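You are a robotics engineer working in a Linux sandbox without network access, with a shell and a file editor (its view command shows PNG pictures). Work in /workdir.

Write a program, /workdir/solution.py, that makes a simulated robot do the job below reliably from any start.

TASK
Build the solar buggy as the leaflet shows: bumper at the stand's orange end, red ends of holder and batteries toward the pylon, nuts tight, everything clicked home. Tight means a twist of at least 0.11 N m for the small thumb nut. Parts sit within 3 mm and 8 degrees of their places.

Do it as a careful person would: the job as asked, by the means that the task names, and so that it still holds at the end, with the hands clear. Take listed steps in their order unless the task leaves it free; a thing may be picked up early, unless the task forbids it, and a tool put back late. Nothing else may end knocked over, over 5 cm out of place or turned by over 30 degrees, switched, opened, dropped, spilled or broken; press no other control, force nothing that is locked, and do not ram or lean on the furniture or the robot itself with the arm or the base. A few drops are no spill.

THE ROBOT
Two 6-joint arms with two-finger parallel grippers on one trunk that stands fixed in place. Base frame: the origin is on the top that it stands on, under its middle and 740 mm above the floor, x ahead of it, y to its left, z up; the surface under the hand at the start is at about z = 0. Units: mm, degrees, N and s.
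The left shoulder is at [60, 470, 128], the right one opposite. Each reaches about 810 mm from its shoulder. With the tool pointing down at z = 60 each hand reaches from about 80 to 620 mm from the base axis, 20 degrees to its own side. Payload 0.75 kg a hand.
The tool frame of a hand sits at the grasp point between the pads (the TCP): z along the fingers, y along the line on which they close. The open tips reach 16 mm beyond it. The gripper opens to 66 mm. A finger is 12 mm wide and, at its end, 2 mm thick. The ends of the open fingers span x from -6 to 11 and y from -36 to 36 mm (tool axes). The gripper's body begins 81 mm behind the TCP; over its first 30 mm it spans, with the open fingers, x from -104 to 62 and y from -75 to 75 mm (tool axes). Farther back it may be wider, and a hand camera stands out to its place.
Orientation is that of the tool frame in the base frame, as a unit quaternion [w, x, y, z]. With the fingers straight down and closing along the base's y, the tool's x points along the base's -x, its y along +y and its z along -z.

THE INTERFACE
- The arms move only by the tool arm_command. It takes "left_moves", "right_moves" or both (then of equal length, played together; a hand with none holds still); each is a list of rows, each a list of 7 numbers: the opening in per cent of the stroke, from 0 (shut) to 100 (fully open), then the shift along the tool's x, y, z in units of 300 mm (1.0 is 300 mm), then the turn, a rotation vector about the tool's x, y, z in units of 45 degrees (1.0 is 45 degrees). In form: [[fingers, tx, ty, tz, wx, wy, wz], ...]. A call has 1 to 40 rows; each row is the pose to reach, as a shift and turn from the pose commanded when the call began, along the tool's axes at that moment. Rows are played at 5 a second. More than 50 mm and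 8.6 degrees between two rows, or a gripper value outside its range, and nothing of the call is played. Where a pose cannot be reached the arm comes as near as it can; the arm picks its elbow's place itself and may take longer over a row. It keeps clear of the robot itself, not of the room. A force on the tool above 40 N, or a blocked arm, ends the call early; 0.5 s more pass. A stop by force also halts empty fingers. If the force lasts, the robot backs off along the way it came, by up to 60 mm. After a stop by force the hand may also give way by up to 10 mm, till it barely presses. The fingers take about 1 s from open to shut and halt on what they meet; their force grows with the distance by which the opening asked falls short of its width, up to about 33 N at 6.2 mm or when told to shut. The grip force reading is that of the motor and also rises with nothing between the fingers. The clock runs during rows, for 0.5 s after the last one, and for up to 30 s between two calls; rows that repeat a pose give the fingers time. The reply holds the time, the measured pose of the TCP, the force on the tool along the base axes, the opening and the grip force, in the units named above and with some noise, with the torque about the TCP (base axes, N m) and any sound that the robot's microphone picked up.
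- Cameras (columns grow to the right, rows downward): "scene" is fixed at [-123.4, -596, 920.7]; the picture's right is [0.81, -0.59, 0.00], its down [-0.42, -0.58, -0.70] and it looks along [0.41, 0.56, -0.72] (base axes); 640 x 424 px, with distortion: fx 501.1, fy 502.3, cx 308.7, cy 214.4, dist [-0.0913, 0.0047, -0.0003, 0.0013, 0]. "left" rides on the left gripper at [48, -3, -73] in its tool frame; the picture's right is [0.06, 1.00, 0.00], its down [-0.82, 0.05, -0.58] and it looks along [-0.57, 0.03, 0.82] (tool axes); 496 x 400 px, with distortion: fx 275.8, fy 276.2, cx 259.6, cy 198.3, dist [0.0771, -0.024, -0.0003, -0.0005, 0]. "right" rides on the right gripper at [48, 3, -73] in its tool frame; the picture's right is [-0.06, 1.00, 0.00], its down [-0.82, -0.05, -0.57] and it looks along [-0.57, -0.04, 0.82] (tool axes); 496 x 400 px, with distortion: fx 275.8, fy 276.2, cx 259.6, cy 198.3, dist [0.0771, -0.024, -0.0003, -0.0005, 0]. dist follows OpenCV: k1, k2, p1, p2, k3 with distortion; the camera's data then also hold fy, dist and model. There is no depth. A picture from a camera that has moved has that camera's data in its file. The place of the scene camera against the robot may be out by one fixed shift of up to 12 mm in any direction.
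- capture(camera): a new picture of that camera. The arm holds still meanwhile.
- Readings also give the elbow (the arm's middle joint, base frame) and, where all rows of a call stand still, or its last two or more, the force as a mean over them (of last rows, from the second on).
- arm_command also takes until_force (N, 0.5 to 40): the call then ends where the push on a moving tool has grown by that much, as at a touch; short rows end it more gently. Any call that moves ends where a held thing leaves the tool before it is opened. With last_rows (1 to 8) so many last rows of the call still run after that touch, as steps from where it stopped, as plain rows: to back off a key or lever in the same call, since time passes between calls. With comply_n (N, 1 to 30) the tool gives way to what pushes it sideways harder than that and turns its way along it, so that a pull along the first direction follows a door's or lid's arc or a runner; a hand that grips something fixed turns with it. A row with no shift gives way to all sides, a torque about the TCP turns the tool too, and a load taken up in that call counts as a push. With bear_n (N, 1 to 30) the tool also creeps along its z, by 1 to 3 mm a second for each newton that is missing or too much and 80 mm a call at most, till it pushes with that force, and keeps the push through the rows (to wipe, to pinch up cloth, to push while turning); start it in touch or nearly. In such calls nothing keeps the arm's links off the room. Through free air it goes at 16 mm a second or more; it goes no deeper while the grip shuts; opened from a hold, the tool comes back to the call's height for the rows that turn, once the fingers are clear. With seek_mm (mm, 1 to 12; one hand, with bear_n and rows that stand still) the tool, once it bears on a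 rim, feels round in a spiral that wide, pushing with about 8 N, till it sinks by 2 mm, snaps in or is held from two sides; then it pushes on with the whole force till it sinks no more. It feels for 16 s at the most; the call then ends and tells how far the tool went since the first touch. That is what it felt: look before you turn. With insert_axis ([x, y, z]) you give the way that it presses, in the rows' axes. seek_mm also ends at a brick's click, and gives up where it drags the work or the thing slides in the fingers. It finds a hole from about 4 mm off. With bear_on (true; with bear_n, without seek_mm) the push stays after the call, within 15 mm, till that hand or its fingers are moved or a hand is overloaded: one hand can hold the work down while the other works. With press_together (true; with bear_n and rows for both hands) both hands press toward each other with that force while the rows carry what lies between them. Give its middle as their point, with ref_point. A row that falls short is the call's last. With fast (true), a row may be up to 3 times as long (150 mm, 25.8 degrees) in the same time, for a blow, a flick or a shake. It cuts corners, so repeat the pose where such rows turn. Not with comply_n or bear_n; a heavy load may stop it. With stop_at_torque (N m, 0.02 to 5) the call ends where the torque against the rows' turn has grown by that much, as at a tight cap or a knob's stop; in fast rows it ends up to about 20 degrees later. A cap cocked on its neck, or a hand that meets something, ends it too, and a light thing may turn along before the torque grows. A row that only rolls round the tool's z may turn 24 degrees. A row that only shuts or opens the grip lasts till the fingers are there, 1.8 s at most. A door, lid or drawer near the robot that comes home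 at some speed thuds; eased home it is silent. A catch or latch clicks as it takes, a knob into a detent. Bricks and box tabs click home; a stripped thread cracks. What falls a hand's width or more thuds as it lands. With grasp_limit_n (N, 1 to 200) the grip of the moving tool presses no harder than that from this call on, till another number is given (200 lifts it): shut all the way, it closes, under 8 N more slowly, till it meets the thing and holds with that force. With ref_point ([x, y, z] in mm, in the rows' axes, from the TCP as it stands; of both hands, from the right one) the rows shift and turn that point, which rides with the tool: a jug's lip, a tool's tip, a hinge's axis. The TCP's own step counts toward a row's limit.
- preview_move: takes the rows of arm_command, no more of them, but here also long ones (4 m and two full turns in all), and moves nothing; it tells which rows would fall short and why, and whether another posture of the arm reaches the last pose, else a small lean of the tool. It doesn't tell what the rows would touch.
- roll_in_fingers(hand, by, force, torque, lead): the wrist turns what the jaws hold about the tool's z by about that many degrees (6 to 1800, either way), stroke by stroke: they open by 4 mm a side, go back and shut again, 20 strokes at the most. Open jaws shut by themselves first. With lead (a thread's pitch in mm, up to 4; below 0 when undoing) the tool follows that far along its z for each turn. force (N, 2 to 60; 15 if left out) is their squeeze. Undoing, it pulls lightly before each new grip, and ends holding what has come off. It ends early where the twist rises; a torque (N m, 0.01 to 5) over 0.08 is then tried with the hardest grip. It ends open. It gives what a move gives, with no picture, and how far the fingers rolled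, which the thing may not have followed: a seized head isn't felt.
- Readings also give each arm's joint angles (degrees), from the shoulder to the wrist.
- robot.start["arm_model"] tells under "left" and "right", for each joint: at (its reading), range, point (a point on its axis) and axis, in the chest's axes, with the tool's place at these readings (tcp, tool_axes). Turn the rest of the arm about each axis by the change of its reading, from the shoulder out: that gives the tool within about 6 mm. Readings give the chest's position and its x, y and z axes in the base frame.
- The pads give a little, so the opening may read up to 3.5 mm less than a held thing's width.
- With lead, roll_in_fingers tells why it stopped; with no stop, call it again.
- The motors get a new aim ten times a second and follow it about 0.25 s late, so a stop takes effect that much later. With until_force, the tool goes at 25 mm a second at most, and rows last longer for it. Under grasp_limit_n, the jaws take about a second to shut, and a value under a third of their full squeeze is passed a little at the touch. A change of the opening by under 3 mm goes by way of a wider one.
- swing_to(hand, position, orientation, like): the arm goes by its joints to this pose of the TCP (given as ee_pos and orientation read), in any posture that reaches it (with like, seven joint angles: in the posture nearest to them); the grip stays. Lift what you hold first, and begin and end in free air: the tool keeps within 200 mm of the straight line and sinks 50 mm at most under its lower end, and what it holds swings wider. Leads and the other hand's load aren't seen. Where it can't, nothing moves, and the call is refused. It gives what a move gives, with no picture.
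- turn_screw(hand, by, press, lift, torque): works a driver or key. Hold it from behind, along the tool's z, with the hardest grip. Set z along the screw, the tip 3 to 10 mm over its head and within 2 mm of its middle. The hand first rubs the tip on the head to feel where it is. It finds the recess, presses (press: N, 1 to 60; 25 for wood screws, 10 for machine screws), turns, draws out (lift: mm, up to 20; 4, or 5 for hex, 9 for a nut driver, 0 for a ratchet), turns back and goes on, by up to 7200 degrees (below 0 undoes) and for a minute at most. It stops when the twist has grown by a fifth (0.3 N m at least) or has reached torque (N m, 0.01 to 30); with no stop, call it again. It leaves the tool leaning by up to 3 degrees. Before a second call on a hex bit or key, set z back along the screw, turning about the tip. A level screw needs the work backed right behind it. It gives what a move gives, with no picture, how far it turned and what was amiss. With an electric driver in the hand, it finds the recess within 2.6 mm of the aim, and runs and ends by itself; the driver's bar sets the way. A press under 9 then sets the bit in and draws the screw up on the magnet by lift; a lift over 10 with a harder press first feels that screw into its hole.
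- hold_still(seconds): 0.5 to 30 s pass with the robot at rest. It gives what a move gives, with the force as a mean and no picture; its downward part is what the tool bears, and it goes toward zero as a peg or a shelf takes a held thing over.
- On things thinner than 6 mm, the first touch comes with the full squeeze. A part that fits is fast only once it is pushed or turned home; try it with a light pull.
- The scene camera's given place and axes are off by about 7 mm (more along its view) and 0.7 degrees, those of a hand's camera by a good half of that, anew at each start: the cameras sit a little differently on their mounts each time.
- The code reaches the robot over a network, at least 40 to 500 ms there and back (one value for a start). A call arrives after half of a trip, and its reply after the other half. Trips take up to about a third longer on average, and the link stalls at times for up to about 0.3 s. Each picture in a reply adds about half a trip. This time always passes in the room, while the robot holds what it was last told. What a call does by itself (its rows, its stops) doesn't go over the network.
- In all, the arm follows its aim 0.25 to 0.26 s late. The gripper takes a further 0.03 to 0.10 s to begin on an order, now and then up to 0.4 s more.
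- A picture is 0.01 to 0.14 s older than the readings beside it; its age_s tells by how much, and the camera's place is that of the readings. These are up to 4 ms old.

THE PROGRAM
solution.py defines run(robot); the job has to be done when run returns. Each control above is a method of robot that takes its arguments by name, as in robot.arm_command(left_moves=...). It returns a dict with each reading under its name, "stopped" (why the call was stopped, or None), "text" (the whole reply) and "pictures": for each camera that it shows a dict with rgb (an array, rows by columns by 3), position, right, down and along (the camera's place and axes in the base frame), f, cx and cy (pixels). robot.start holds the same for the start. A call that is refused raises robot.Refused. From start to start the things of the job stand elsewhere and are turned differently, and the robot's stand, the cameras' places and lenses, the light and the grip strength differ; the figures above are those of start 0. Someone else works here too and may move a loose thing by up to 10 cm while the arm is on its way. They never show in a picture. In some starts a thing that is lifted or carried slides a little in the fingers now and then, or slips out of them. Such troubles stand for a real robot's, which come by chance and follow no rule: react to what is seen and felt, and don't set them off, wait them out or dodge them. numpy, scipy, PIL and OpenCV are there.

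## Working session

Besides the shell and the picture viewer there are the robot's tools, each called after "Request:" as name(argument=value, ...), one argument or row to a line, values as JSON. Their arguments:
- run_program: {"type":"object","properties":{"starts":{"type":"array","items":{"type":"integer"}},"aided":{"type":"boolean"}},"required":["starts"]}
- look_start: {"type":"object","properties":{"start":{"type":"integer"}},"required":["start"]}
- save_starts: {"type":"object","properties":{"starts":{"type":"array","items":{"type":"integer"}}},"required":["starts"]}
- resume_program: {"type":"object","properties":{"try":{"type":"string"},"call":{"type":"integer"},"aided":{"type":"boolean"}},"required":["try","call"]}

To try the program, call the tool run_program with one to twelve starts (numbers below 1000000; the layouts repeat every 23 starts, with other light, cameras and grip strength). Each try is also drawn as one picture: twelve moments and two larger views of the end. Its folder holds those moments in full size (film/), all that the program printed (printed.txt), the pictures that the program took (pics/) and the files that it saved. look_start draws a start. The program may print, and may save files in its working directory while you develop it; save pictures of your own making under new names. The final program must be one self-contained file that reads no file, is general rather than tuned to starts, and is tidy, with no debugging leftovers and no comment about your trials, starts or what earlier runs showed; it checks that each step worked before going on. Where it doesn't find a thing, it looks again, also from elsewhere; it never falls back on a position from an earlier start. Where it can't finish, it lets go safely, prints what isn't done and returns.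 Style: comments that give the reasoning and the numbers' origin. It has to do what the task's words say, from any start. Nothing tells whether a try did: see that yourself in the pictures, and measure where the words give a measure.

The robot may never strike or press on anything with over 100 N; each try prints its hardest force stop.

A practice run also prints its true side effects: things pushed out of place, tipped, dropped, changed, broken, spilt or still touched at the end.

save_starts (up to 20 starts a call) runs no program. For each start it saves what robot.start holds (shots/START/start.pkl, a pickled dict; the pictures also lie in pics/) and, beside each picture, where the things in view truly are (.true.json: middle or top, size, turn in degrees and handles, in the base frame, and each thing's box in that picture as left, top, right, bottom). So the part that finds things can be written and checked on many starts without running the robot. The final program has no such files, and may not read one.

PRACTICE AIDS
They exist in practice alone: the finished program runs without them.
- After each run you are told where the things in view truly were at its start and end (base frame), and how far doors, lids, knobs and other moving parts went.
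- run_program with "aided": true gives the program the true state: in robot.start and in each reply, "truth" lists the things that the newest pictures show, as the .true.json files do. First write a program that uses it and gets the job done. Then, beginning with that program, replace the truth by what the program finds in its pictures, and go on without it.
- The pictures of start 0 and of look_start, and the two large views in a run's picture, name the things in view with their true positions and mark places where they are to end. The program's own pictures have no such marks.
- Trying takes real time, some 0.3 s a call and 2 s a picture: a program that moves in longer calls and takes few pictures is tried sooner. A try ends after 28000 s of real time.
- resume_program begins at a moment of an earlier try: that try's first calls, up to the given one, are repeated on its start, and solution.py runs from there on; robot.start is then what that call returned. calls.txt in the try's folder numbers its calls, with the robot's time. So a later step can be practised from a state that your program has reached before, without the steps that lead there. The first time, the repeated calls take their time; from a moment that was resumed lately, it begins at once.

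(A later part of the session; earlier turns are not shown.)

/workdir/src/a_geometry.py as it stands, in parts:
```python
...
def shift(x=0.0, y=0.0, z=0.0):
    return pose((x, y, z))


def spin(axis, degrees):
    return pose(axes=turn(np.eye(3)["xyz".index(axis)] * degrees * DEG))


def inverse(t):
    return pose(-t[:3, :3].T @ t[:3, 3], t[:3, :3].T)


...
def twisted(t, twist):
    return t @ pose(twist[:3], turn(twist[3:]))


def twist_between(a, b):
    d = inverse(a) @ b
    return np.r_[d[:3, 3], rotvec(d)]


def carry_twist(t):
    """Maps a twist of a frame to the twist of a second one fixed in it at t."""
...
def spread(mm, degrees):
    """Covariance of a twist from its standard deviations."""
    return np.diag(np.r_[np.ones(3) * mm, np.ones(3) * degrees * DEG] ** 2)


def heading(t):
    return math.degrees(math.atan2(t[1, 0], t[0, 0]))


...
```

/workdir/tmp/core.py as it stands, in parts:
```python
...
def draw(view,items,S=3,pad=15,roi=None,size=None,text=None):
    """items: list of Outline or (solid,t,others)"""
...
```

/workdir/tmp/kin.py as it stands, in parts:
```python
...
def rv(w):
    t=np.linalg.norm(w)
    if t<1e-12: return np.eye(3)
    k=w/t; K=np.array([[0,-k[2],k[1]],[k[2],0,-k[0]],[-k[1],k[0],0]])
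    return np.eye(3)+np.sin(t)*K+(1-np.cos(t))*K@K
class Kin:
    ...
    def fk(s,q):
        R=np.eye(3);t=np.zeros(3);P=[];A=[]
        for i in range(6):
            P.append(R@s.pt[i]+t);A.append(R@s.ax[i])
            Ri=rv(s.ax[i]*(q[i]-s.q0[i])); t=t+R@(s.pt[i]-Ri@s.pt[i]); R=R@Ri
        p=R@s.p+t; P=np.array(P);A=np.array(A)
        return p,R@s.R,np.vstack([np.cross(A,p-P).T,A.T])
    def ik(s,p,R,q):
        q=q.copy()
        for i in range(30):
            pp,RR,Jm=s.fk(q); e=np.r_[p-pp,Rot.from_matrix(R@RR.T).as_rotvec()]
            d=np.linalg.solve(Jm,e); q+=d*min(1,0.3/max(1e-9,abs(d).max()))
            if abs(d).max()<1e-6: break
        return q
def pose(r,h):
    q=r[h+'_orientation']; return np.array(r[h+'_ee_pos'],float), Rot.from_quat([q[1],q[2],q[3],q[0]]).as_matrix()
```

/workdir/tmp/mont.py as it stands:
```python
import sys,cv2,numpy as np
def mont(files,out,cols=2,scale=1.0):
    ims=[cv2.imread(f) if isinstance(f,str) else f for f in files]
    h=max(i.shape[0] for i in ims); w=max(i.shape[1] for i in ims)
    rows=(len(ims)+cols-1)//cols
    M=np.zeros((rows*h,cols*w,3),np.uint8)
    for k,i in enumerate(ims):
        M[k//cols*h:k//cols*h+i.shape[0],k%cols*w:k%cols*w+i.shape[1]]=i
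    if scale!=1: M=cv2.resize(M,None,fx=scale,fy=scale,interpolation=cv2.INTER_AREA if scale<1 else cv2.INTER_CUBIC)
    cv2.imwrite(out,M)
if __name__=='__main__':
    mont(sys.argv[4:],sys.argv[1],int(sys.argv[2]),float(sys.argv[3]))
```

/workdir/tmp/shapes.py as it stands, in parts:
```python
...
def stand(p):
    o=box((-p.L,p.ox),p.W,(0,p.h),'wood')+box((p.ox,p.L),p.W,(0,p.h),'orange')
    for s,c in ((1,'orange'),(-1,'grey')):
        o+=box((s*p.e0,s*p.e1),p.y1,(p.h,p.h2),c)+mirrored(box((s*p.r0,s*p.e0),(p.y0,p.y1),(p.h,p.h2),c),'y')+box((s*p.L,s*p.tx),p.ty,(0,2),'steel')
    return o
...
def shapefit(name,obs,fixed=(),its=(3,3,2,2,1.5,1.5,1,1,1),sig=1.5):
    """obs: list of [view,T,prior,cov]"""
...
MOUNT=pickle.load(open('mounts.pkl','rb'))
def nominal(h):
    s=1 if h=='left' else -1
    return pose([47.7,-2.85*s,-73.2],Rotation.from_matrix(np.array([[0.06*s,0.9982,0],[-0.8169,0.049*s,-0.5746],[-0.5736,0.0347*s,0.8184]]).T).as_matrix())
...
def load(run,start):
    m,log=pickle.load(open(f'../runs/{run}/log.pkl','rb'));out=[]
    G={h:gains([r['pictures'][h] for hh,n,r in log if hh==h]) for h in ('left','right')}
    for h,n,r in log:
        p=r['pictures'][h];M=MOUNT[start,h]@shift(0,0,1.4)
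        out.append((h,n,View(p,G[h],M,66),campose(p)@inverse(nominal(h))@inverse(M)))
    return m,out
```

```bash
cd /workdir/tmp; cat > s5.py <<'E'
from shapes import *
from kin import Kin,rv
import scipy.linalg as sl
def chain(k,q):
    R=np.eye(3);t=np.zeros(3);Pp=[];A=[]
    for i in range(6):
        Pp.append(R@k.pt[i]+t);A.append(R@k.ax[i]);Ri=rv(k.ax[i]*(q[i]-k.q0[i])); t=t+R@(k.pt[i]-Ri@k.pt[i]); R=R@Ri
    return np.array(Pp),np.array(A),pose(R@k.p+t,R@k.R)
def basis(k,q,use):
    Pp,A,T=chain(k,q);p=T[:3,3];R=T[:3,:3]
    Jw=np.vstack([np.cross(A,p-Pp).T,A.T]);Jt=sl.block_diag(R.T,R.T)@Jw
    cols=[];sg=[];nm=[]
    def add(c,s,n): cols.append(c);sg.append(s);nm.append(n)
    if 'o' in use:
        for i in range(6):add(Jt[:,i]*DEG,2,f'o{i}')
    if 'b' in use:
        B=carry_twist(inverse(shift(*Pp[1]))@T)
        for i in range(6):add(B[:,i]*(1 if i<3 else DEG),(5 if i<3 else 1),f'b{i}')
    if 'g' in use:
        pts=[(Pp[1]+Pp[2])/2,Pp[2],Pp[3],Pp[4],p-R[:,2]*110-R[:,0]*10];ms=[.8,.3,.5,.4,.9];first=[1,1,2,3,5]
        for i in (1,2,3,4):
            tq=sum(m*np.cross(c-Pp[i],[0,0,-9.81e-3])@A[i] for c,m,f in zip(pts,ms,first) if f>=i)
            add(Jt[:,i]*DEG*tq,.5 if i<3 else 1,f'g{i}')
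    if 's' in use:
        for i in range(6):add(Jt[:,i]*(q[i]-k.q0[i])*.01,2,f's{i}')
    if 'm' in use:
        for i in range(6):add(np.eye(6)[i]*(1 if i<3 else DEG),(3 if i<3 else .6),f'm{i}')
    return np.array(cols).T,np.array(sg),nm
def ba(start,use,noise=(1,.3),show=False):
    m,objs,pics=pickle.load(open(f'ba{start}.pkl','rb'))
    K={h:Kin(m[h]) for h in m};ql={h:K[h].q0 for h in m};D=[]
    for h,cam,c,fits,_ in pics:
        M=inverse(MOUNT[start,h]@shift(0,0,1.4));tool=cam@inverse(nominal(h))
        q0=ql[h].copy();q0[3]=0
        q=K[h].ik(tool[:3,3],tool[:3,:3],K[h].q0+[0,0,0,0,0,(heading(tool@spin('y',180)) if 0 else 0)]);
        q[5]=(q[5]+np.pi)%(2*np.pi)-np.pi
        if fits:D.append((h,tool,M,q,*basis(K[h],q,use),fits))
    nb=len(D[0][5]);no=len(objs);n=2*nb+3*no+6*len(D);x=np.zeros(n);T0=[o[1] for o in objs]
    for it in range(5):
        H=np.zeros((n,n));b=np.zeros(n)
        pr=np.r_[D[0][5],D[0][5],np.concatenate([[.3,.3,.3*DEG] if o[0] not in('stand','nut','spacer') else [.3,.3,1] if o[0]!='stand' else [20,20,1] for o in objs]),np.tile([noise[0]]*3+[noise[1]*DEG]*3,len(D))]
        H+=np.diag(1/pr**2);b-=x/pr**2;chi=[]
        for k,(h,tool,M,q,B,sg,nm,fits) in enumerate(D):
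            ia=np.arange(nb)+nb*(h=='right');ip=2*nb+3*no+6*k+np.arange(6)
            tt=twisted(tool,B@x[ia]+x[ip])
            for j,t,I in fits:
                io=2*nb+3*j+np.arange(3);To=twisted(T0[j],np.r_[x[io[:2]],0,0,0,x[io[2]]])
                pred=inverse(tt@M)@To
                if objs[j][0] in('nut','spacer'): t=t@spin('z',heading(inverse(t)@pred))
                r=twist_between(pred,t);Cw=-carry_twist(inverse(tt)@To)
                I=np.linalg.inv(np.linalg.inv(I+1e-6*np.eye(6))+spread(.15,.1))
                c2=r@I@r;I=I/(1+c2/12*(it>0));chi.append(c2)
                Jm=np.c_[Cw@B,Cw,np.eye(6)[:,[0,1,5]]];idx=np.r_[ia,ip,io];H[np.ix_(idx,idx)]+=Jm.T@I@Jm;b[idx]+=Jm.T@I@r
        x+=np.linalg.solve(H,b)
    E=x[2*nb+3*no:].reshape(-1,6).copy()
    Ew=np.array([np.r_[d[1][:3,:3]@e[:3],d[1][:3,:3]@e[3:]/DEG] for d,e in zip(D,E)])
    print(start,use,'rms',Ew.std(0),'chi',np.median(chi).round(1))
    if show:
        sd=np.sqrt(np.diag(np.linalg.inv(H)))
        for a in (0,1):print(' '.join(f'{nn}={x[a*nb+i]:.2f}({sd[a*nb+i]:.2f})' for i,nn in enumerate(D[0][6])))
        if objs[-1][0]=='stand':print('stand',x[2*nb+3*no-3:][:3])
    return D,Ew,x
if __name__=='__main__':
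    for s in (0,6):
        for use in ('o','ob','og','om','ogm','obg','obgm','obgsm'): ba(s,use,show=use in('o','ogm','obgm'))
E
time python3 s5.py
```

```text
0 o rms [2.3  2.71 1.26 0.36 0.27 0.13] chi 7.3
o0=-0.33(0.04) o1=-0.81(0.06) o2=0.51(0.09) o3=1.12(0.06) o4=0.37(0.09) o5=0.76(0.08)
o0=0.29(0.03) o1=0.87(0.05) o2=-0.90(0.07) o3=-1.66(0.05) o4=1.47(0.07) o5=-4.42(0.07)
stand [2.04 0.72 0.  ]
0 ob rms [2.46 2.57 1.13 0.34 0.31 0.15] chi 7.7
0 og rms [1.98 2.39 1.16 0.34 0.33 0.19] chi 7.3
0 om rms [0.67 0.65 1.07 0.17 0.2  0.1 ] chi 6.8
0 ogm rms [0.65 0.67 1.01 0.17 0.21 0.11] chi 7.1
o0=-0.35(0.04) o1=-0.09(0.17) o2=-0.19(0.42) o3=0.87(0.07) o4=-0.02(0.13) o5=0.79(0.58) g1=0.03(0.02) g2=0.10(0.10) g3=-0.40(0.39) g4=0.02(0.53) m0=5.38(0.23) m1=-4.15(0.21) m2=-6.58(0.67) m3=0.32(0.07) m4=0.22(0.07) m5=-0.07(0.57)
o0=0.37(0.04) o1=0.90(0.14) o2=-1.66(0.45) o3=-1.72(0.06) o4=1.64(0.12) o5=-4.04(0.58) g1=-0.03(0.01) g2=0.17(0.10) g3=-0.19(0.38) g4=-0.18(0.50) m0=-1.03(0.19) m1=-1.65(0.17) m2=1.98(0.68) m3=-0.21(0.06) m4=-0.16(0.06) m5=-0.36(0.57)
stand [2.12 0.69 0.  ]
0 obg rms [2.09 2.24 0.89 0.36 0.29 0.15] chi 7.4
0 obgm rms [0.58 0.52 0.81 0.17 0.21 0.1 ] chi 6.9
o0=-0.18(0.90) o1=1.40(0.39) o2=-0.79(0.45) o3=1.02(0.09) o4=-0.13(0.17) o5=0.89(0.58) b0=-1.04(0.75) b1=3.29(0.74) b2=3.44(1.73) b3=-0.31(0.21) b4=-0.50(0.19) b5=0.04(0.89) g1=-0.02(0.02) g2=0.12(0.10) g3=0.04(0.44) g4=0.16(0.53) m0=5.07(0.23) m1=-4.28(0.22) m2=-4.44(1.29) m3=0.33(0.07) m4=0.24(0.07) m5=-0.08(0.57)
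o0=0.37(0.90) o1=0.38(0.27) o2=-0.80(0.47) o3=-1.43(0.07) o4=1.72(0.16) o5=-4.02(0.58) b0=2.19(0.51) b1=0.32(0.43) b2=-2.57(1.70) b3=-0.34(0.12) b4=-0.20(0.10) b5=0.09(0.89) g1=-0.03(0.01) g2=0.05(0.11) g3=-0.17(0.42) g4=-0.33(0.51) m0=-0.96(0.20) m1=-1.74(0.17) m2=0.40(1.24) m3=-0.22(0.06) m4=-0.19(0.06) m5=-0.36(0.57)
stand [2.08 0.72 0.  ]
0 obgsm rms [0.55 0.51 0.8  0.17 0.21 0.1 ] chi 6.9
6 o rms [1.   1.59 0.86 0.26 0.26 0.14] chi 4.2
o0=-0.10(0.07) o1=1.41(0.10) o2=-0.71(0.15) o3=-0.71(0.09) o4=1.08(0.13) o5=1.26(0.11)
o0=-2.27(0.06) o1=-0.54(0.09) o2=0.38(0.13) o3=5.22(0.08) o4=0.26(0.12) o5=1.69(0.10)
6 ob rms [0.83 0.87 0.59 0.15 0.19 0.14] chi 3.8
6 og rms [0.98 1.46 0.71 0.23 0.28 0.16] chi 4.2
6 om rms [0.6  0.55 0.68 0.15 0.11 0.11] chi 3.7
6 ogm rms [0.61 0.56 0.61 0.14 0.12 0.11] chi 3.7
o0=-0.05(0.08) o1=1.10(0.27) o2=-0.31(1.09) o3=-0.69(0.11) o4=1.22(0.18) o5=1.22(0.58) g1=-0.03(0.03) g2=-0.10(0.23) g3=-0.13(0.48) g4=0.11(0.64) m0=-0.04(0.38) m1=2.86(0.41) m2=5.30(0.94) m3=-0.05(0.11) m4=0.07(0.11) m5=-0.11(0.57)
o0=-2.16(0.07) o1=-0.59(0.24) o2=1.24(1.11) o3=5.18(0.10) o4=0.11(0.18) o5=1.58(0.58) g1=0.02(0.02) g2=-0.15(0.24) g3=-0.08(0.47) g4=0.06(0.63) m0=0.34(0.36) m1=-1.67(0.38) m2=-1.48(0.90) m3=-0.27(0.10) m4=-0.29(0.10) m5=0.14(0.57)
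6 obg rms [0.75 0.81 0.58 0.16 0.18 0.11] chi 3.8
6 obgm rms [0.29 0.34 0.49 0.09 0.09 0.07] chi 3.5
o0=0.18(0.90) o1=-0.24(0.51) o2=-0.66(1.21) o3=-0.75(0.15) o4=1.29(0.28) o5=1.47(0.60) b0=3.85(1.26) b1=-1.22(1.31) b2=-1.96(2.43) b3=0.10(0.33) b4=0.39(0.26) b5=-0.05(0.90) g1=0.02(0.03) g2=0.09(0.26) g3=-0.05(0.55) g4=-0.20(0.65) m0=0.33(0.42) m1=2.60(0.49) m2=4.66(1.48) m3=-0.12(0.11) m4=0.09(0.13) m5=-0.13(0.57)
o0=-1.21(0.90) o1=-0.61(0.47) o2=-0.10(1.21) o3=4.95(0.14) o4=0.40(0.28) o5=2.22(0.60) b0=2.48(1.11) b1=-3.81(1.23) b2=-1.49(2.41) b3=0.09(0.29) b4=0.60(0.24) b5=-0.30(0.89) g1=0.00(0.03) g2=0.01(0.27) g3=-0.09(0.53) g4=-0.27(0.64) m0=0.31(0.38) m1=-0.56(0.44) m2=-1.26(1.47) m3=-0.07(0.11) m4=-0.20(0.11) m5=0.20(0.57)
6 obgsm rms [0.28 0.33 0.48 0.09 0.09 0.07] chi 3.5
real	0m4.976s
user	0m5.699s
sys	0m0.058s
```

```bash
cd /workdir/tmp; sed -i 's/tool=cam@inverse(nominal(h))/tool=cam@inverse(M)/' s5.py; python3 - <<'E'
from s5 import *
for s in (0,6):
    for use in ('o','og','om','ob','obm','obgsm'): ba(s,use,show=use in('om','obm'))
D,Ew,x=ba(0,'om')
for d,e in list(zip(D,Ew))[::4]: print(d[0][0],d[1][:3,3].round(0),np.degrees(d[3]).round(0),e.round(1),len(d[7]))
E
```

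```text
0 o rms [1.31 1.04 1.11 0.21 0.23 0.11] chi 7.0
0 og rms [1.13 0.95 1.02 0.23 0.24 0.11] chi 6.9
0 om rms [0.67 0.66 1.07 0.17 0.2  0.1 ] chi 6.9
o0=-0.35(0.04) o1=0.17(0.07) o2=0.19(0.10) o3=0.89(0.06) o4=0.05(0.11) o5=0.61(0.58) m0=1.88(0.20) m1=-0.02(0.21) m2=-1.73(0.58) m3=0.13(0.06) m4=0.25(0.07) m5=-0.06(0.57)
o0=0.36(0.03) o1=0.56(0.06) o2=-0.89(0.09) o3=-1.72(0.05) o4=1.72(0.11) o5=-4.02(0.58) m0=1.73(0.17) m1=0.07(0.17) m2=1.16(0.58) m3=-0.07(0.06) m4=-0.08(0.05) m5=-0.36(0.57)
stand [2.14 0.68 0.  ]
0 ob rms [1.2  0.93 0.87 0.21 0.24 0.1 ] chi 6.9
0 obm rms [0.58 0.53 0.84 0.17 0.21 0.1 ] chi 7.0
o0=-0.17(0.90) o1=1.06(0.27) o2=-0.23(0.17) o3=1.03(0.09) o4=-0.02(0.15) o5=0.74(0.58) b0=-0.66(0.67) b1=3.02(0.66) b2=1.64(1.47) b3=-0.25(0.20) b4=-0.48(0.18) b5=0.04(0.89) m0=1.59(0.21) m1=-0.18(0.22) m2=-0.67(1.08) m3=0.15(0.07) m4=0.33(0.07) m5=-0.07(0.57)
o0=0.38(0.90) o1=0.05(0.17) o2=-0.57(0.14) o3=-1.45(0.07) o4=1.79(0.15) o5=-3.99(0.58) b0=2.47(0.48) b1=0.52(0.40) b2=-3.07(1.45) b3=-0.33(0.12) b4=-0.18(0.09) b5=0.10(0.89) m0=1.77(0.17) m1=-0.01(0.17) m2=-0.84(1.05) m3=-0.09(0.06) m4=-0.12(0.05) m5=-0.36(0.57)
stand [2.09 0.72 0.  ]
0 obgsm rms [0.55 0.52 0.8  0.16 0.21 0.1 ] chi 6.9
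6 o rms [1.02 0.86 0.86 0.17 0.17 0.1 ] chi 3.5
6 og rms [0.98 0.77 0.74 0.17 0.17 0.1 ] chi 3.7
6 om rms [0.61 0.54 0.68 0.15 0.11 0.1 ] chi 3.7
o0=-0.05(0.07) o1=0.81(0.12) o2=-0.78(0.17) o3=-0.69(0.09) o4=1.22(0.15) o5=1.46(0.58) m0=1.27(0.36) m1=-0.09(0.40) m2=-0.74(0.84) m3=-0.07(0.10) m4=0.24(0.10) m5=-0.13(0.57)
o0=-2.15(0.07) o1=-0.39(0.11) o2=0.48(0.16) o3=5.18(0.09) o4=0.14(0.15) o5=1.78(0.58) m0=1.64(0.34) m1=-0.49(0.38) m2=-1.82(0.79) m3=-0.12(0.10) m4=-0.18(0.09) m5=0.16(0.57)
6 ob rms [0.85 0.7  0.63 0.13 0.17 0.09] chi 3.4
6 obm rms [0.3  0.35 0.49 0.09 0.1  0.07] chi 3.6
o0=0.17(0.90) o1=0.04(0.38) o2=-0.29(0.30) o3=-0.75(0.13) o4=1.20(0.27) o5=1.67(0.60) b0=3.49(1.14) b1=-0.63(1.18) b2=0.13(2.31) b3=0.12(0.29) b4=0.40(0.24) b5=-0.04(0.90) m0=1.62(0.39) m1=-0.45(0.47) m2=-0.32(1.31) m3=-0.17(0.11) m4=0.22(0.12) m5=-0.15(0.57)
o0=-1.22(0.90) o1=-0.56(0.34) o2=-0.06(0.30) o3=4.95(0.12) o4=0.41(0.27) o5=2.39(0.60) b0=2.40(1.00) b1=-3.75(1.11) b2=-1.23(2.27) b3=0.11(0.26) b4=0.60(0.23) b5=-0.30(0.89) m0=1.57(0.36) m1=0.56(0.43) m2=-1.35(1.28) m3=0.09(0.10) m4=-0.08(0.11) m5=0.22(0.57)
6 obgsm rms [0.27 0.33 0.49 0.09 0.09 0.07] chi 3.5
0 om rms [0.67 0.66 1.07 0.17 0.2  0.1 ] chi 6.9
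r [ 295. -312.   74.] [ 34.  -7. 129.   0.  57.  34.] [ 0.2  0.6  0.9 -0.2  0.3 -0.2] 3
r [ 304. -233.  115.] [ 44.   0. 112.  -0.  67. -45.] [-0.5 -0.4 -0.7  0.  -0.2 -0.1] 7
r [ 364. -364.   80.] [ 19.  -0. 120.   1.  60. -71.] [ 0.1  0.9  0.7 -0.2 -0.2 -0.1] 7
r [274. -93.  65.] [  61.   20.   95.   -1.   64. -119.] [ 0.9 -0.  -0.4 -0.   0.1  0.1] 3
r [317. -88.  82.] [56. 24. 86. -0. 70. 56.] [ 1.1 -0.2  0.3 -0.1  0.2  0. ] 4
r [335. -15.  66.] [ 59.  40.  60.  -0.  80. -31.] [ 0.6  0.5  0.4 -0.1  0.2 -0. ] 4
r [ 464. -183.   75.] [ 35.  31.  75.   0.  74. -10.] [ 0.9  0.6  0.9  0.1  0.1 -0.1] 4
r [ 102. -107.   89.] [ 84.   7. 109.  -1.  64.  11.] [ 0.9 -1.1 -1.4 -0.2 -0.2  0. ] 2
r [137.  13.  89.] [81. 29. 76. -1. 75.  8.] [ 0.3 -0.9 -0.7 -0.2 -0.1 -0. ] 3
l [229. 147.  60.] [ 63.   9. 112.  -0.  58.  63.] [ 0.1  0.7 -0.6 -0.2  0.   0. ] 4
l [238. 351.  87.] [ 34. -21. 140.   0.  61. -56.] [-0.4  1.5  1.3  0.2 -0.2  0.2] 4
l [406. 251.  61.] [  32.   16.  102.    0.   61. -148.] [ 0.4  0.4  0.2 -0.1 -0.1  0. ] 3
l [316.  93.  77.] [56. 23. 88. -0. 69. 56.] [ 0.3  0.1 -0.2 -0.2  0.1  0.2] 2
l [477. 134.  67.] [39. 40. 60.  0. 79. 79.] [ 0.6  0.4 -0.7 -0.2 -0.2  0. ] 1
l [499. 300. 233.] [ 19.  34.  40.   4. 116.  21.] [ 0.5 -0.9 -0.9  0.  -0.2 -0.1] 2
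l [201. 147. 198.] [67. -1. 97. -1. 85.  7.] [-2.1 -0.7 -1.   0.1 -0.5  0.1] 7
l [332. 120. 144.] [ 44.   7. 100.  21.  57. -55.] [-0.3 -0.8 -0.4 -0.3 -0.1 -0.1] 6
r [ 182. -247.  248.] [ 55. -16. 104.   8.  98.  56.] [ 0.4  1.1 -1.4 -0.4  0.1  0. ] 4
r [ 379. -123.  199.] [ 44.  30.  53.   7. 105.  46.] [-0.6  0.2 -0.5  0.1 -0.3  0.1] 5
r [ 327. -202.  202.] [ 41.  -1.  96.   8.  78. -50.] [ 0.3  0.3  0.3 -0.   0.2  0. ] 12
r [ 331. -249.  147.] [  16.   -7.  126.   52.   59. -101.] [-0.1 -0.4 -0.3  0.1  0.1  0.1] 11
```

```bash
cd /workdir
cat > solution.py <<'E'
import numpy as np, pickle, time, os
from scipy.spatial.transform import Rotation as Rot
def pose(r,h):
    q=r[h+'_orientation']; return np.array(r[h+'_ee_pos'],float), Rot.from_quat([q[1],q[2],q[3],q[0]]).as_matrix()
DOWN=np.diag([-1.,1,-1])
def Rz(a): return Rot.from_euler('z',a,degrees=True).as_matrix()
def run(robot):
    cmd={h:pose(robot.start,h) for h in ('left','right')}
    log=[];rng=np.random.default_rng(1)
    def go(h,p,Rm,g=100,hold=5,**kw):
        p0,R0=cmd[h]
        d=R0.T@(np.array(p)-p0); w=Rot.from_matrix(R0.T@Rm).as_rotvec(degrees=True)
        n=int(max(1,np.ceil(np.linalg.norm(d)/30),np.ceil(np.linalg.norm(w)/8)))
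        rows=[[g,*(d*k/n/300),*(w*k/n/45)] for k in range(1,n+1)]
        r=robot.arm_command(**{h+'_moves':rows+[rows[-1]]*hold},**kw)
        cmd[h]=(np.array(p,float),Rm); log.append((h,'go',cmd[h],r))
        return r
    def swing(h,p,Rm):
        x,y,z,w=Rot.from_matrix(Rm).as_quat()
        t=log[-1][3]['time_s'] if log else 0
        r=robot.swing_to(hand=h,position=list(p),orientation=[w,x,y,z]);cmd[h]=(np.array(p,float),Rm);log.append((h,'swing',cmd[h],r))
        print('swing',p,r[h+'_ee_pos'],r['time_s']-t,r['stopped'])
        r=robot.hold_still(seconds=1);log.append((h,'hold',cmd[h],r))
        return r
    for h,s in (('left',1),('right',-1)):
        swing(h,[300.,s*300,200],DOWN)
    for h,s in (('left',1),('right',-1)):
        for x,y in ((300,330),(330,170),(330,60),(340,-5)):
            P=np.array([x,s*y,130.])
            go(h,P,DOWN)
            for k in range(10):
                go(h,P+rng.uniform(-1,1,3)*[14,14,25],Rot.from_rotvec(rng.uniform(-2,2,3),degrees=True).as_matrix()@DOWN)
        swing(h,[300.,s*300,200],DOWN)
    pickle.dump((robot.start['arm_model'],log),open('log.pkl','wb'))
    print(robot.preview_move(right_moves=[[100,0,0,.1,0,0,0]])['text'])
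E
```

```text
(no output)
```

Request:
run_program(
  starts=[0,3,9],
)

```text
start 0: the program ran to its end; ended at 210 s after 97 calls; force stops 0; side effects: none; picture: runs/007_start0/film.png
truly, at the start (base frame, mm): buggy chassis middle [131.0, -4.0, 28.0], turned -107.0 degrees; wheel axle middle [457.0, -68.0, 22.0], turned 79.0 degrees; wheel axle middle [236.0, 334.0, 22.0], turned 5.0 degrees; panel spacer middle [381.0, -124.0, 18.0], turned -143.0 degrees; panel spacer middle [363.0, -348.0, 18.0], turned 139.0 degrees; roof panel middle [475.0, -174.0, 14.0], turned -101.0 degrees; buggy motor middle [310.0, -315.0, 8.0], turned -155.0 degrees; axle keeper middle [239.0, 150.0, 5.0], turned -107.0 degrees; axle keeper middle [463.0, 408.0, 5.0], turned -172.0 degrees; bumper middle [392.0, 253.0, 7.0], turned -142.0 degrees; twin cell holder middle [485.0, 143.0, 9.0], turned 113.0 degrees; solar battery middle [470.0, 45.0, 7.0], turned -18.0 degrees; solar battery middle [351.0, 157.0, 7.0], turned -68.0 degrees; switch block middle [529.0, -280.0, 9.0], turned -120.0 degrees; small thumb nut middle [261.0, -95.0, 7.0], turned -117.0 degrees; small thumb nut middle [371.0, -201.0, 7.0], turned -34.0 degrees
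truly, at the end (base frame, mm): buggy chassis middle [131.0, -4.0, 28.0], turned -107.0 degrees; wheel axle middle [457.0, -68.0, 22.0], turned 79.0 degrees; wheel axle middle [236.0, 334.0, 22.0], turned 5.0 degrees; panel spacer middle [381.0, -124.0, 18.0], turned -143.0 degrees; panel spacer middle [363.0, -348.0, 18.0], turned 139.0 degrees; roof panel middle [475.0, -174.0, 14.0], turned -101.0 degrees; buggy motor middle [310.0, -315.0, 8.0], turned -155.0 degrees; axle keeper middle [239.0, 150.0, 5.0], turned -107.0 degrees; axle keeper middle [463.0, 408.0, 5.0], turned -172.0 degrees; bumper middle [392.0, 253.0, 7.0], turned -142.0 degrees; twin cell holder middle [485.0, 143.0, 9.0], turned 113.0 degrees; solar battery middle [470.0, 45.0, 7.0], turned -18.0 degrees; solar battery middle [351.0, 157.0, 7.0], turned -68.0 degrees; switch block middle [529.0, -280.0, 9.0], turned -120.0 degrees; small thumb nut middle [261.0, -95.0, 7.0], turned -117.0 degrees; small thumb nut middle [371.0, -201.0, 7.0], turned -34.0 degrees
swing [300.0, 300, 200] [300.9, 297.7, 193.3] 1.5 None
swing [300.0, -300, 200] [301.1, -297.7, 192.2] 1.7999999999999998 None
swing [300.0, 300, 200] [301.2, 297.5, 193.4] 2.6000000000000085 None
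swing [300.0, -300, 200] [301.0, -298.1, 192.0] 2.9000000000000057 None
every row is in reach

start 3: the program ran to its end; ended at 178 s after 97 calls; force stops 0; side effects: none; picture: runs/007_start3/film.png
truly, at the start (base frame, mm): buggy chassis middle [206.0, -108.0, 28.0], turned -90.0 degrees; wheel axle middle [427.0, -36.0, 22.0], turned -95.0 degrees; wheel axle middle [188.0, 209.0, 22.0], turned -65.0 degrees; panel spacer middle [192.0, -283.0, 18.0], turned 176.0 degrees; panel spacer middle [368.0, -469.0, 18.0], turned 171.0 degrees; roof panel middle [486.0, -224.0, 14.0], turned -86.0 degrees; buggy motor middle [358.0, -355.0, 8.0], turned 172.0 degrees; axle keeper middle [226.0, 112.0, 5.0], turned -92.0 degrees; axle keeper middle [546.0, 316.0, 5.0], turned -119.0 degrees; bumper middle [319.0, 216.0, 7.0], turned -127.0 degrees; twin cell holder middle [614.0, 224.0, 9.0], turned -168.0 degrees; solar battery middle [406.0, 145.0, 7.0], turned 32.0 degrees; solar battery middle [474.0, 81.0, 7.0], turned 77.0 degrees; switch block middle [264.0, -258.0, 9.0], turned -92.0 degrees; small thumb nut middle [360.0, -227.0, 7.0], turned -74.0 degrees; small thumb nut middle [312.0, -271.0, 7.0], turned -54.0 degrees
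truly, at the end (base frame, mm): buggy chassis middle [206.0, -108.0, 28.0], turned -90.0 degrees; wheel axle middle [427.0, -36.0, 22.0], turned -95.0 degrees; panel spacer middle [192.0, -283.0, 18.0], turned 176.0 degrees; panel spacer middle [368.0, -469.0, 18.0], turned 171.0 degrees; roof panel middle [486.0, -224.0, 14.0], turned -86.0 degrees; buggy motor middle [358.0, -355.0, 8.0], turned 172.0 degrees; axle keeper middle [226.0, 112.0, 5.0], turned -92.0 degrees; axle keeper middle [546.0, 316.0, 5.0], turned -119.0 degrees; bumper middle [319.0, 216.0, 7.0], turned -127.0 degrees; twin cell holder middle [614.0, 224.0, 9.0], turned -168.0 degrees; solar battery middle [406.0, 145.0, 7.0], turned 32.0 degrees; solar battery middle [474.0, 81.0, 7.0], turned 77.0 degrees; switch block middle [264.0, -258.0, 9.0], turned -92.0 degrees; small thumb nut middle [360.0, -227.0, 7.0], turned -74.0 degrees; small thumb nut middle [312.0, -271.0, 7.0], turned -54.0 degrees; motor pylon middle [409.0, -177.0, 34.0], turned 141.0 degrees
swing [300.0, 300, 200] [301.2, 298.2, 192.9] 1.8 None
swing [300.0, -300, 200] [301.0, -297.8, 192.8] 1.3000000000000003 None
swing [300.0, 300, 200] [300.7, 297.9, 192.9] 2.200000000000003 None
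swing [300.0, -300, 200] [300.9, -298.3, 193.1] 2.6000000000000227 None
every row is in reach

start 9: the program ran to its end; ended at 175 s after 97 calls; force stops 0; side effects: none; picture: runs/007_start9/film.png
truly, at the start (base frame, mm): buggy chassis middle [455.0, -10.0, 28.0], turned -90.0 degrees; wheel axle middle [175.0, 138.0, 22.0], turned -105.0 degrees; wheel axle middle [503.0, 166.0, 22.0], turned 173.0 degrees; panel spacer middle [527.0, -308.0, 18.0], turned -2.0 degrees; panel spacer middle [263.0, 145.0, 18.0], turned 54.0 degrees; roof panel middle [500.0, -220.0, 14.0], turned -89.0 degrees; buggy motor middle [411.0, -290.0, 8.0], turned 175.0 degrees; axle keeper middle [232.0, -75.0, 5.0], turned 109.0 degrees; axle keeper middle [391.0, 328.0, 5.0], turned 90.0 degrees; bumper middle [336.0, 263.0, 7.0], turned -24.0 degrees; twin cell holder middle [423.0, 175.0, 9.0], turned 111.0 degrees; solar battery middle [392.0, 89.0, 7.0], turned -50.0 degrees; solar battery middle [561.0, 360.0, 7.0], turned 114.0 degrees; switch block middle [177.0, -204.0, 9.0], turned 19.0 degrees; small thumb nut middle [226.0, -127.0, 7.0], turned -153.0 degrees; small thumb nut middle [273.0, -160.0, 7.0], turned -153.0 degrees
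truly, at the end (base frame, mm): buggy chassis middle [455.0, -10.0, 28.0], turned -90.0 degrees; wheel axle middle [175.0, 138.0, 22.0], turned -105.0 degrees; wheel axle middle [503.0, 166.0, 22.0], turned 173.0 degrees; panel spacer middle [527.0, -308.0, 18.0], turned -2.0 degrees; panel spacer middle [263.0, 145.0, 18.0], turned 54.0 degrees; roof panel middle [500.0, -220.0, 14.0], turned -89.0 degrees; buggy motor middle [411.0, -290.0, 8.0], turned 175.0 degrees; axle keeper middle [232.0, -75.0, 5.0], turned 109.0 degrees; axle keeper middle [391.0, 328.0, 5.0], turned 90.0 degrees; bumper middle [336.0, 263.0, 7.0], turned -24.0 degrees; twin cell holder middle [423.0, 175.0, 9.0], turned 111.0 degrees; solar battery middle [392.0, 89.0, 7.0], turned -50.0 degrees; solar battery middle [561.0, 360.0, 7.0], turned 114.0 degrees; switch block middle [177.0, -204.0, 9.0], turned 19.0 degrees; small thumb nut middle [226.0, -127.0, 7.0], turned -153.0 degrees; small thumb nut middle [273.0, -160.0, 7.0], turned -153.0 degrees
swing [300.0, 300, 200] [301.7, 298.4, 192.3] 1.2 None
swing [300.0, -300, 200] [301.1, -298.2, 193.2] 2.5 None
swing [300.0, 300, 200] [301.2, 297.6, 192.4] 2.1999999999999886 None
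swing [300.0, -300, 200] [300.7, -298.4, 192.5] 2.799999999999983 None
every row is in reach
```

```bash
cd /workdir/tmp; cat > s6.py <<'E'
from kin import *
from s5 import chain
import pickle
np.set_printoptions(precision=2,suppress=True,linewidth=200)
for st in (0,3,9):
  m,log=pickle.load(open(f'../runs/007_start{st}/log.pkl','rb'))
  for h in ('left','right'):
    k=Kin(m[h]);last=None;rows=[]
    for hh,kind,c,r in log:
        if hh!=h:continue
        qr=np.radians(np.array(r[h+'_joint angles'])[J]);qc=k.ik(*c,qr);qm=k.ik(*pose(r,h),qr)
        Jm=k.fk(qm)[2];tau=Jm[:3].T@r[h+'_force']/1000+Jm[3:].T@r[h+'_ft_torque']
        Pp,A,T=chain(k,qm);p=T[:3,3]
        pts=[(Pp[1]+Pp[2])/2,Pp[2],Pp[3],Pp[4],p-T[:3,2]*110];ms=[.8,.3,.5,.4,.9];first=[1,1,2,3,5]
        g=[sum(mm*np.cross(cc-Pp[i],[0,0,-9.81e-3])@A[i] for cc,mm,f in zip(pts,ms,first) if f>=i) for i in range(6)]
        if last is not None and kind=='go': rows.append((np.degrees(qm-last),np.degrees(qc-qm),tau,g))
        last=qm
    dq,e,tau,g=[np.array(x) for x in zip(*rows)]
    print(st,h)
    for j in range(6):
        ok=abs(dq[:,j])>.25;s=np.sign(dq[ok,j]);X=np.c_[np.ones(ok.sum()),s]
        if j in(1,2):X=np.c_[X,abs(g[ok,j])-abs(g[ok,j]).mean(),s*(abs(g[ok,j])-abs(g[ok,j]).mean())]
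        c=np.linalg.lstsq(X,e[ok,j],rcond=None)[0];c2=np.polyfit(tau[:,j],e[:,j],1)
        print('  ',j,ok.sum(),'g %.1f..%.1f'%(g[:,j].min(),g[:,j].max()),c,'res %.3f'%np.std(X@c-e[ok,j]),' e~tau',c2,'res %.3f'%np.std(np.polyval(c2,tau[:,j])-e[:,j]))
E
python3 s6.py
```

```text
0 left
   0 36 g 0.0..0.0 [-0.03  0.17] res 0.118  e~tau [-0.29 -0.  ] res 0.177
   1 31 g 4.1..11.5 [-0.85  0.99 -0.03  0.14] res 0.656  e~tau [ 0.53 -0.81] res 1.014
   2 40 g 4.4..4.8 [-1.12  0.62 -3.34 -0.61] res 1.449  e~tau [-0.25 -0.97] res 1.502
   3 38 g -0.0..0.0 [0.08 0.16] res 0.169  e~tau [-0.42  0.06] res 0.216
   4 42 g -0.0..0.0 [0.42 0.29] res 0.878  e~tau [0.13 0.42] res 0.890
   5 38 g -0.0..0.0 [-0.01  0.21] res 0.187  e~tau [-3.35  0.03] res 0.270
0 right
   0 37 g 0.0..0.0 [0.01 0.17] res 0.078  e~tau [-0.34  0.01] res 0.163
   1 27 g 4.2..11.4 [-1.21  1.05 -0.17  0.09] res 0.255  e~tau [ 0.29 -1.36] res 0.894
   2 36 g 4.3..4.8 [-0.34  0.4   0.05  0.13] res 0.274  e~tau [-0.16 -0.37] res 0.309
   3 35 g -0.0..0.0 [-0.04  0.14] res 0.165  e~tau [ 0.25 -0.04] res 0.204
   4 39 g -0.1..0.0 [-0.03  0.27] res 0.212  e~tau [0.06 0.04] res 0.323
   5 41 g -0.0..0.0 [-0.02  0.2 ] res 0.206  e~tau [-5.31  0.02] res 0.282
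3 left
   0 36 g 0.0..0.0 [-0.04  0.16] res 0.188  e~tau [-0.32 -0.02] res 0.224
   1 29 g 4.2..11.5 [-0.95  0.89 -0.08  0.07] res 0.297  e~tau [ 0.24 -0.83] res 0.880
   2 40 g 4.4..4.8 [-0.83  0.36 -4.16 -0.19] res 0.791  e~tau [-0.25 -0.7 ] res 0.869
   3 34 g -0.0..0.0 [0.12 0.16] res 0.168  e~tau [0.18 0.12] res 0.221
   4 41 g -0.1..0.0 [0.3 0.2] res 0.676  e~tau [0.17 0.23] res 0.655
   5 40 g -0.0..0.0 [0.01 0.24] res 0.189  e~tau [-4.94 -0.01] res 0.262
3 right
   0 38 g 0.0..0.0 [-0.05  0.14] res 0.164  e~tau [-0.29 -0.05] res 0.199
   1 31 g 4.2..11.5 [-1.26  0.8  -0.23  0.02] res 0.557  e~tau [ 0.17 -1.41] res 0.930
   2 36 g 4.3..4.8 [-0.16  0.23  1.61 -0.09] res 0.599  e~tau [-0.11 -0.22] res 0.594
   3 37 g -0.0..0.0 [-0.05  0.14] res 0.175  e~tau [ 0.22 -0.07] res 0.212
   4 42 g -0.1..0.0 [-0.02  0.05] res 0.360  e~tau [-0. -0.] res 0.358
   5 41 g -0.0..0.0 [-0.05  0.12] res 0.221  e~tau [-4.39 -0.03] res 0.267
9 left
   0 36 g 0.0..0.0 [-0.07  0.12] res 0.107  e~tau [-0.01 -0.05] res 0.149
   1 30 g 4.2..11.5 [-0.92  1.03 -0.06  0.09] res 0.378  e~tau [ 0.58 -0.79] res 0.897
   2 42 g 4.4..4.8 [-0.88  0.47 -3.85  0.47] res 0.852  e~tau [-0.25 -0.84] res 0.942
   3 33 g -0.0..0.0 [0.05 0.14] res 0.162  e~tau [-0.81  0.04] res 0.178
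   4 41 g -0.1..0.0 [0.29 0.29] res 0.587  e~tau [0.15 0.3 ] res 0.611
   5 37 g -0.0..0.0 [-0.05  0.17] res 0.170  e~tau [-1.68 -0.02] res 0.234
9 right
   0 37 g 0.0..0.0 [0.03 0.17] res 0.079  e~tau [-0.27  0.03] res 0.172
   1 30 g 4.2..11.5 [-1.29  0.84 -0.19  0.04] res 0.365  e~tau [ 0.2  -1.44] res 0.806
   2 36 g 4.3..4.8 [-0.14  0.15 -0.88  0.67] res 0.657  e~tau [-0.16 -0.19] res 0.571
   3 37 g -0.0..0.0 [-0.04  0.16] res 0.163  e~tau [ 0.18 -0.04] res 0.218
   4 41 g -0.1..0.0 [-0.11  0.16] res 0.361  e~tau [ 0.02 -0.08] res 0.386
   5 40 g -0.0..0.0 [0.03 0.16] res 0.187  e~tau [-4.28  0.04] res 0.257
```

```bash
cd /workdir/tmp; cat > s7.py <<'E'
from kin import *
import pickle,sys
np.set_printoptions(precision=2,suppress=True,linewidth=200,sign=' ',floatmode='fixed')
m,log=pickle.load(open(f'../runs/007_start0/log.pkl','rb'))
h='left'
k=Kin(m[h]);last=k.q0
for n,(hh,kind,c,r) in enumerate(log):
    if hh!=h or 14<n<37:continue
    qr=np.radians(np.array(r[h+'_joint angles'])[J]);qc=k.ik(*c,qr);qm=k.ik(*pose(r,h),qr)
    print(kind[:2],c[0].round(0).astype(int),np.degrees(qm-last)[:5],np.degrees(qc-qm)[:5],(c[0]-pose(r,h)[0]).round(1),np.degrees(qm[2]).round(0));last=qm
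E
python3 s7.py
```

```text
sw [ 300  300  200] [-15.29 -21.56  30.63   0.07  -8.35] [-0.21 -1.52  0.22 -0.08 -0.19] [-0.90  2.30  6.70] 108.0
ho [ 300  300  200] [ 0.04 -0.10  0.20 -0.09 -0.03] [-0.25 -1.42  0.02  0.01 -0.16] [-0.30  1.70  7.20] 108.0
go [ 300  330  130] [ -5.18  -0.52  13.76   0.07 -14.03] [-0.12 -0.82 -0.05 -0.05  0.10] [ 0.30  0.70  4.20] 122.0
go [ 300  343  112] [-1.13  0.05  3.39 -2.04 -3.45] [ 0.10 -0.47 -0.14 -0.13  0.08] [ 0.50 -0.40  2.90] 126.0
go [ 309  327  132] [-0.90  0.54 -4.42  3.86  3.74] [-0.06  0.13 -1.04  0.40  0.30] [ 3.50 -3.00  4.50] 121.0
go [ 295  338  120] [ 1.09 -1.67  4.53 -2.48 -3.31] [ 0.27 -1.46  0.15 -0.00 -0.23] [-0.40 -1.20  6.20] 126.0
go [ 292  323  143] [ 2.22 -0.56 -3.17  1.12  4.73] [ 0.17 -1.04 -1.10  0.23  0.43] [ 2.60 -3.50 10.40] 123.0
go [ 313  336  132] [-3.78  1.20 -0.28 -0.26 -2.64] [-0.09 -0.04 -0.85 -0.11 -0.20] [ 5.00 -1.70  4.50] 122.0
go [ 300  319  136] [ 4.60  1.00 -1.88 -0.90  3.18] [ 0.09 -0.05 -0.81 -0.06  0.07] [ 3.20 -2.40  4.20] 120.0
go [ 287  331  128] [-1.93 -2.45  4.38  2.21 -2.85] [-0.38 -1.26  0.06  0.36 -0.07] [ 0.30  0.50  5.60] 125.0
go [ 303  323  147] [ 0.26  0.89 -5.18 -1.36  3.98] [ 0.37  0.20 -0.88 -0.22  0.19] [ 2.70 -2.90  3.40] 120.0
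go [ 290  339  139] [-0.18 -2.02  3.94 -1.56 -1.69] [ 0.27 -1.20  0.05 -0.37 -0.06] [-0.20  0.00  5.40] 124.0
go [ 291  318  148] [ 2.66  2.13 -4.24  0.86  3.97] [ 0.25  0.07 -0.68  0.10  0.03] [ 2.00 -3.10  3.00] 119.0
go [340  -5 130] [ 26.14  56.84 -78.67   0.58  20.17] [ 0.07 -0.37 -0.82 -0.09  0.21] [ 0.60 -1.70  7.80] 41.0
go [347  -7 115] [ 0.38  1.91 -0.80 -2.48 -0.30] [ 0.05 -0.31 -0.85 -0.11 -0.22] [ 1.70 -3.10  7.40] 40.0
go [354 -12 147] [ -1.19   9.18 -23.28   2.78  14.14] [-0.29  3.20 -8.38  0.51  4.35] [ 2.40 -1.50 10.60] 17.0
go [ 336    2  106] [  0.80 -12.87  35.78  -0.50 -22.53] [ 0.16 -2.12 -1.53 -0.23  1.01] [ 1.30 -3.50 28.00] 52.0
go [330 -13 133] [  1.00   1.61 -11.39   0.99   8.60] [-0.03  0.82 -3.60  0.37  1.94] [ 1.10 -3.90 10.80] 41.0
go [ 350    2  135] [-2.52 -0.02  0.30  0.45 -0.17] [-0.16 -0.24 -2.26  0.09  1.28] [ 2.30 -1.30 14.10] 41.0
go [ 328    8  132] [ 2.14 -3.08  8.79 -1.94 -3.48] [ 0.01 -1.78 -2.06  0.16  1.50] [ 0.50 -2.20 27.30] 50.0
go [327 -14 139] [ 1.47  2.34 -8.69 -0.63  3.38] [ 0.10  0.89 -3.80 -0.11  2.14] [ 1.20 -3.60 11.20] 41.0
go [330  -5 112] [-0.41  0.19  7.50 -0.29 -5.38] [-0.30 -1.41 -2.34  0.32  1.37] [ 3.60 -2.90 25.50] 49.0
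go [327 -14 115] [ 0.15  0.02 -2.80  0.84  1.41] [-0.06  0.58 -3.68  0.46  1.82] [ 1.90 -5.60 13.60] 46.0
go [ 353    3  139] [ -3.21   2.66 -10.02   0.96   8.81] [-0.38  1.33 -4.62  0.46  2.65] [ 3.50 -1.70 10.90] 36.0
sw [ 300  300  200] [-22.43 -57.06  72.02  -0.31 -15.99] [-0.29 -1.73  0.45  0.04 -0.43] [-1.20  2.50  6.60] 108.0
ho [ 300  300  200] [-0.03 -0.11  0.17 -0.00 -0.06] [-0.25 -1.63  0.28  0.04 -0.37] [-0.80  2.00  6.90] 108.0
```

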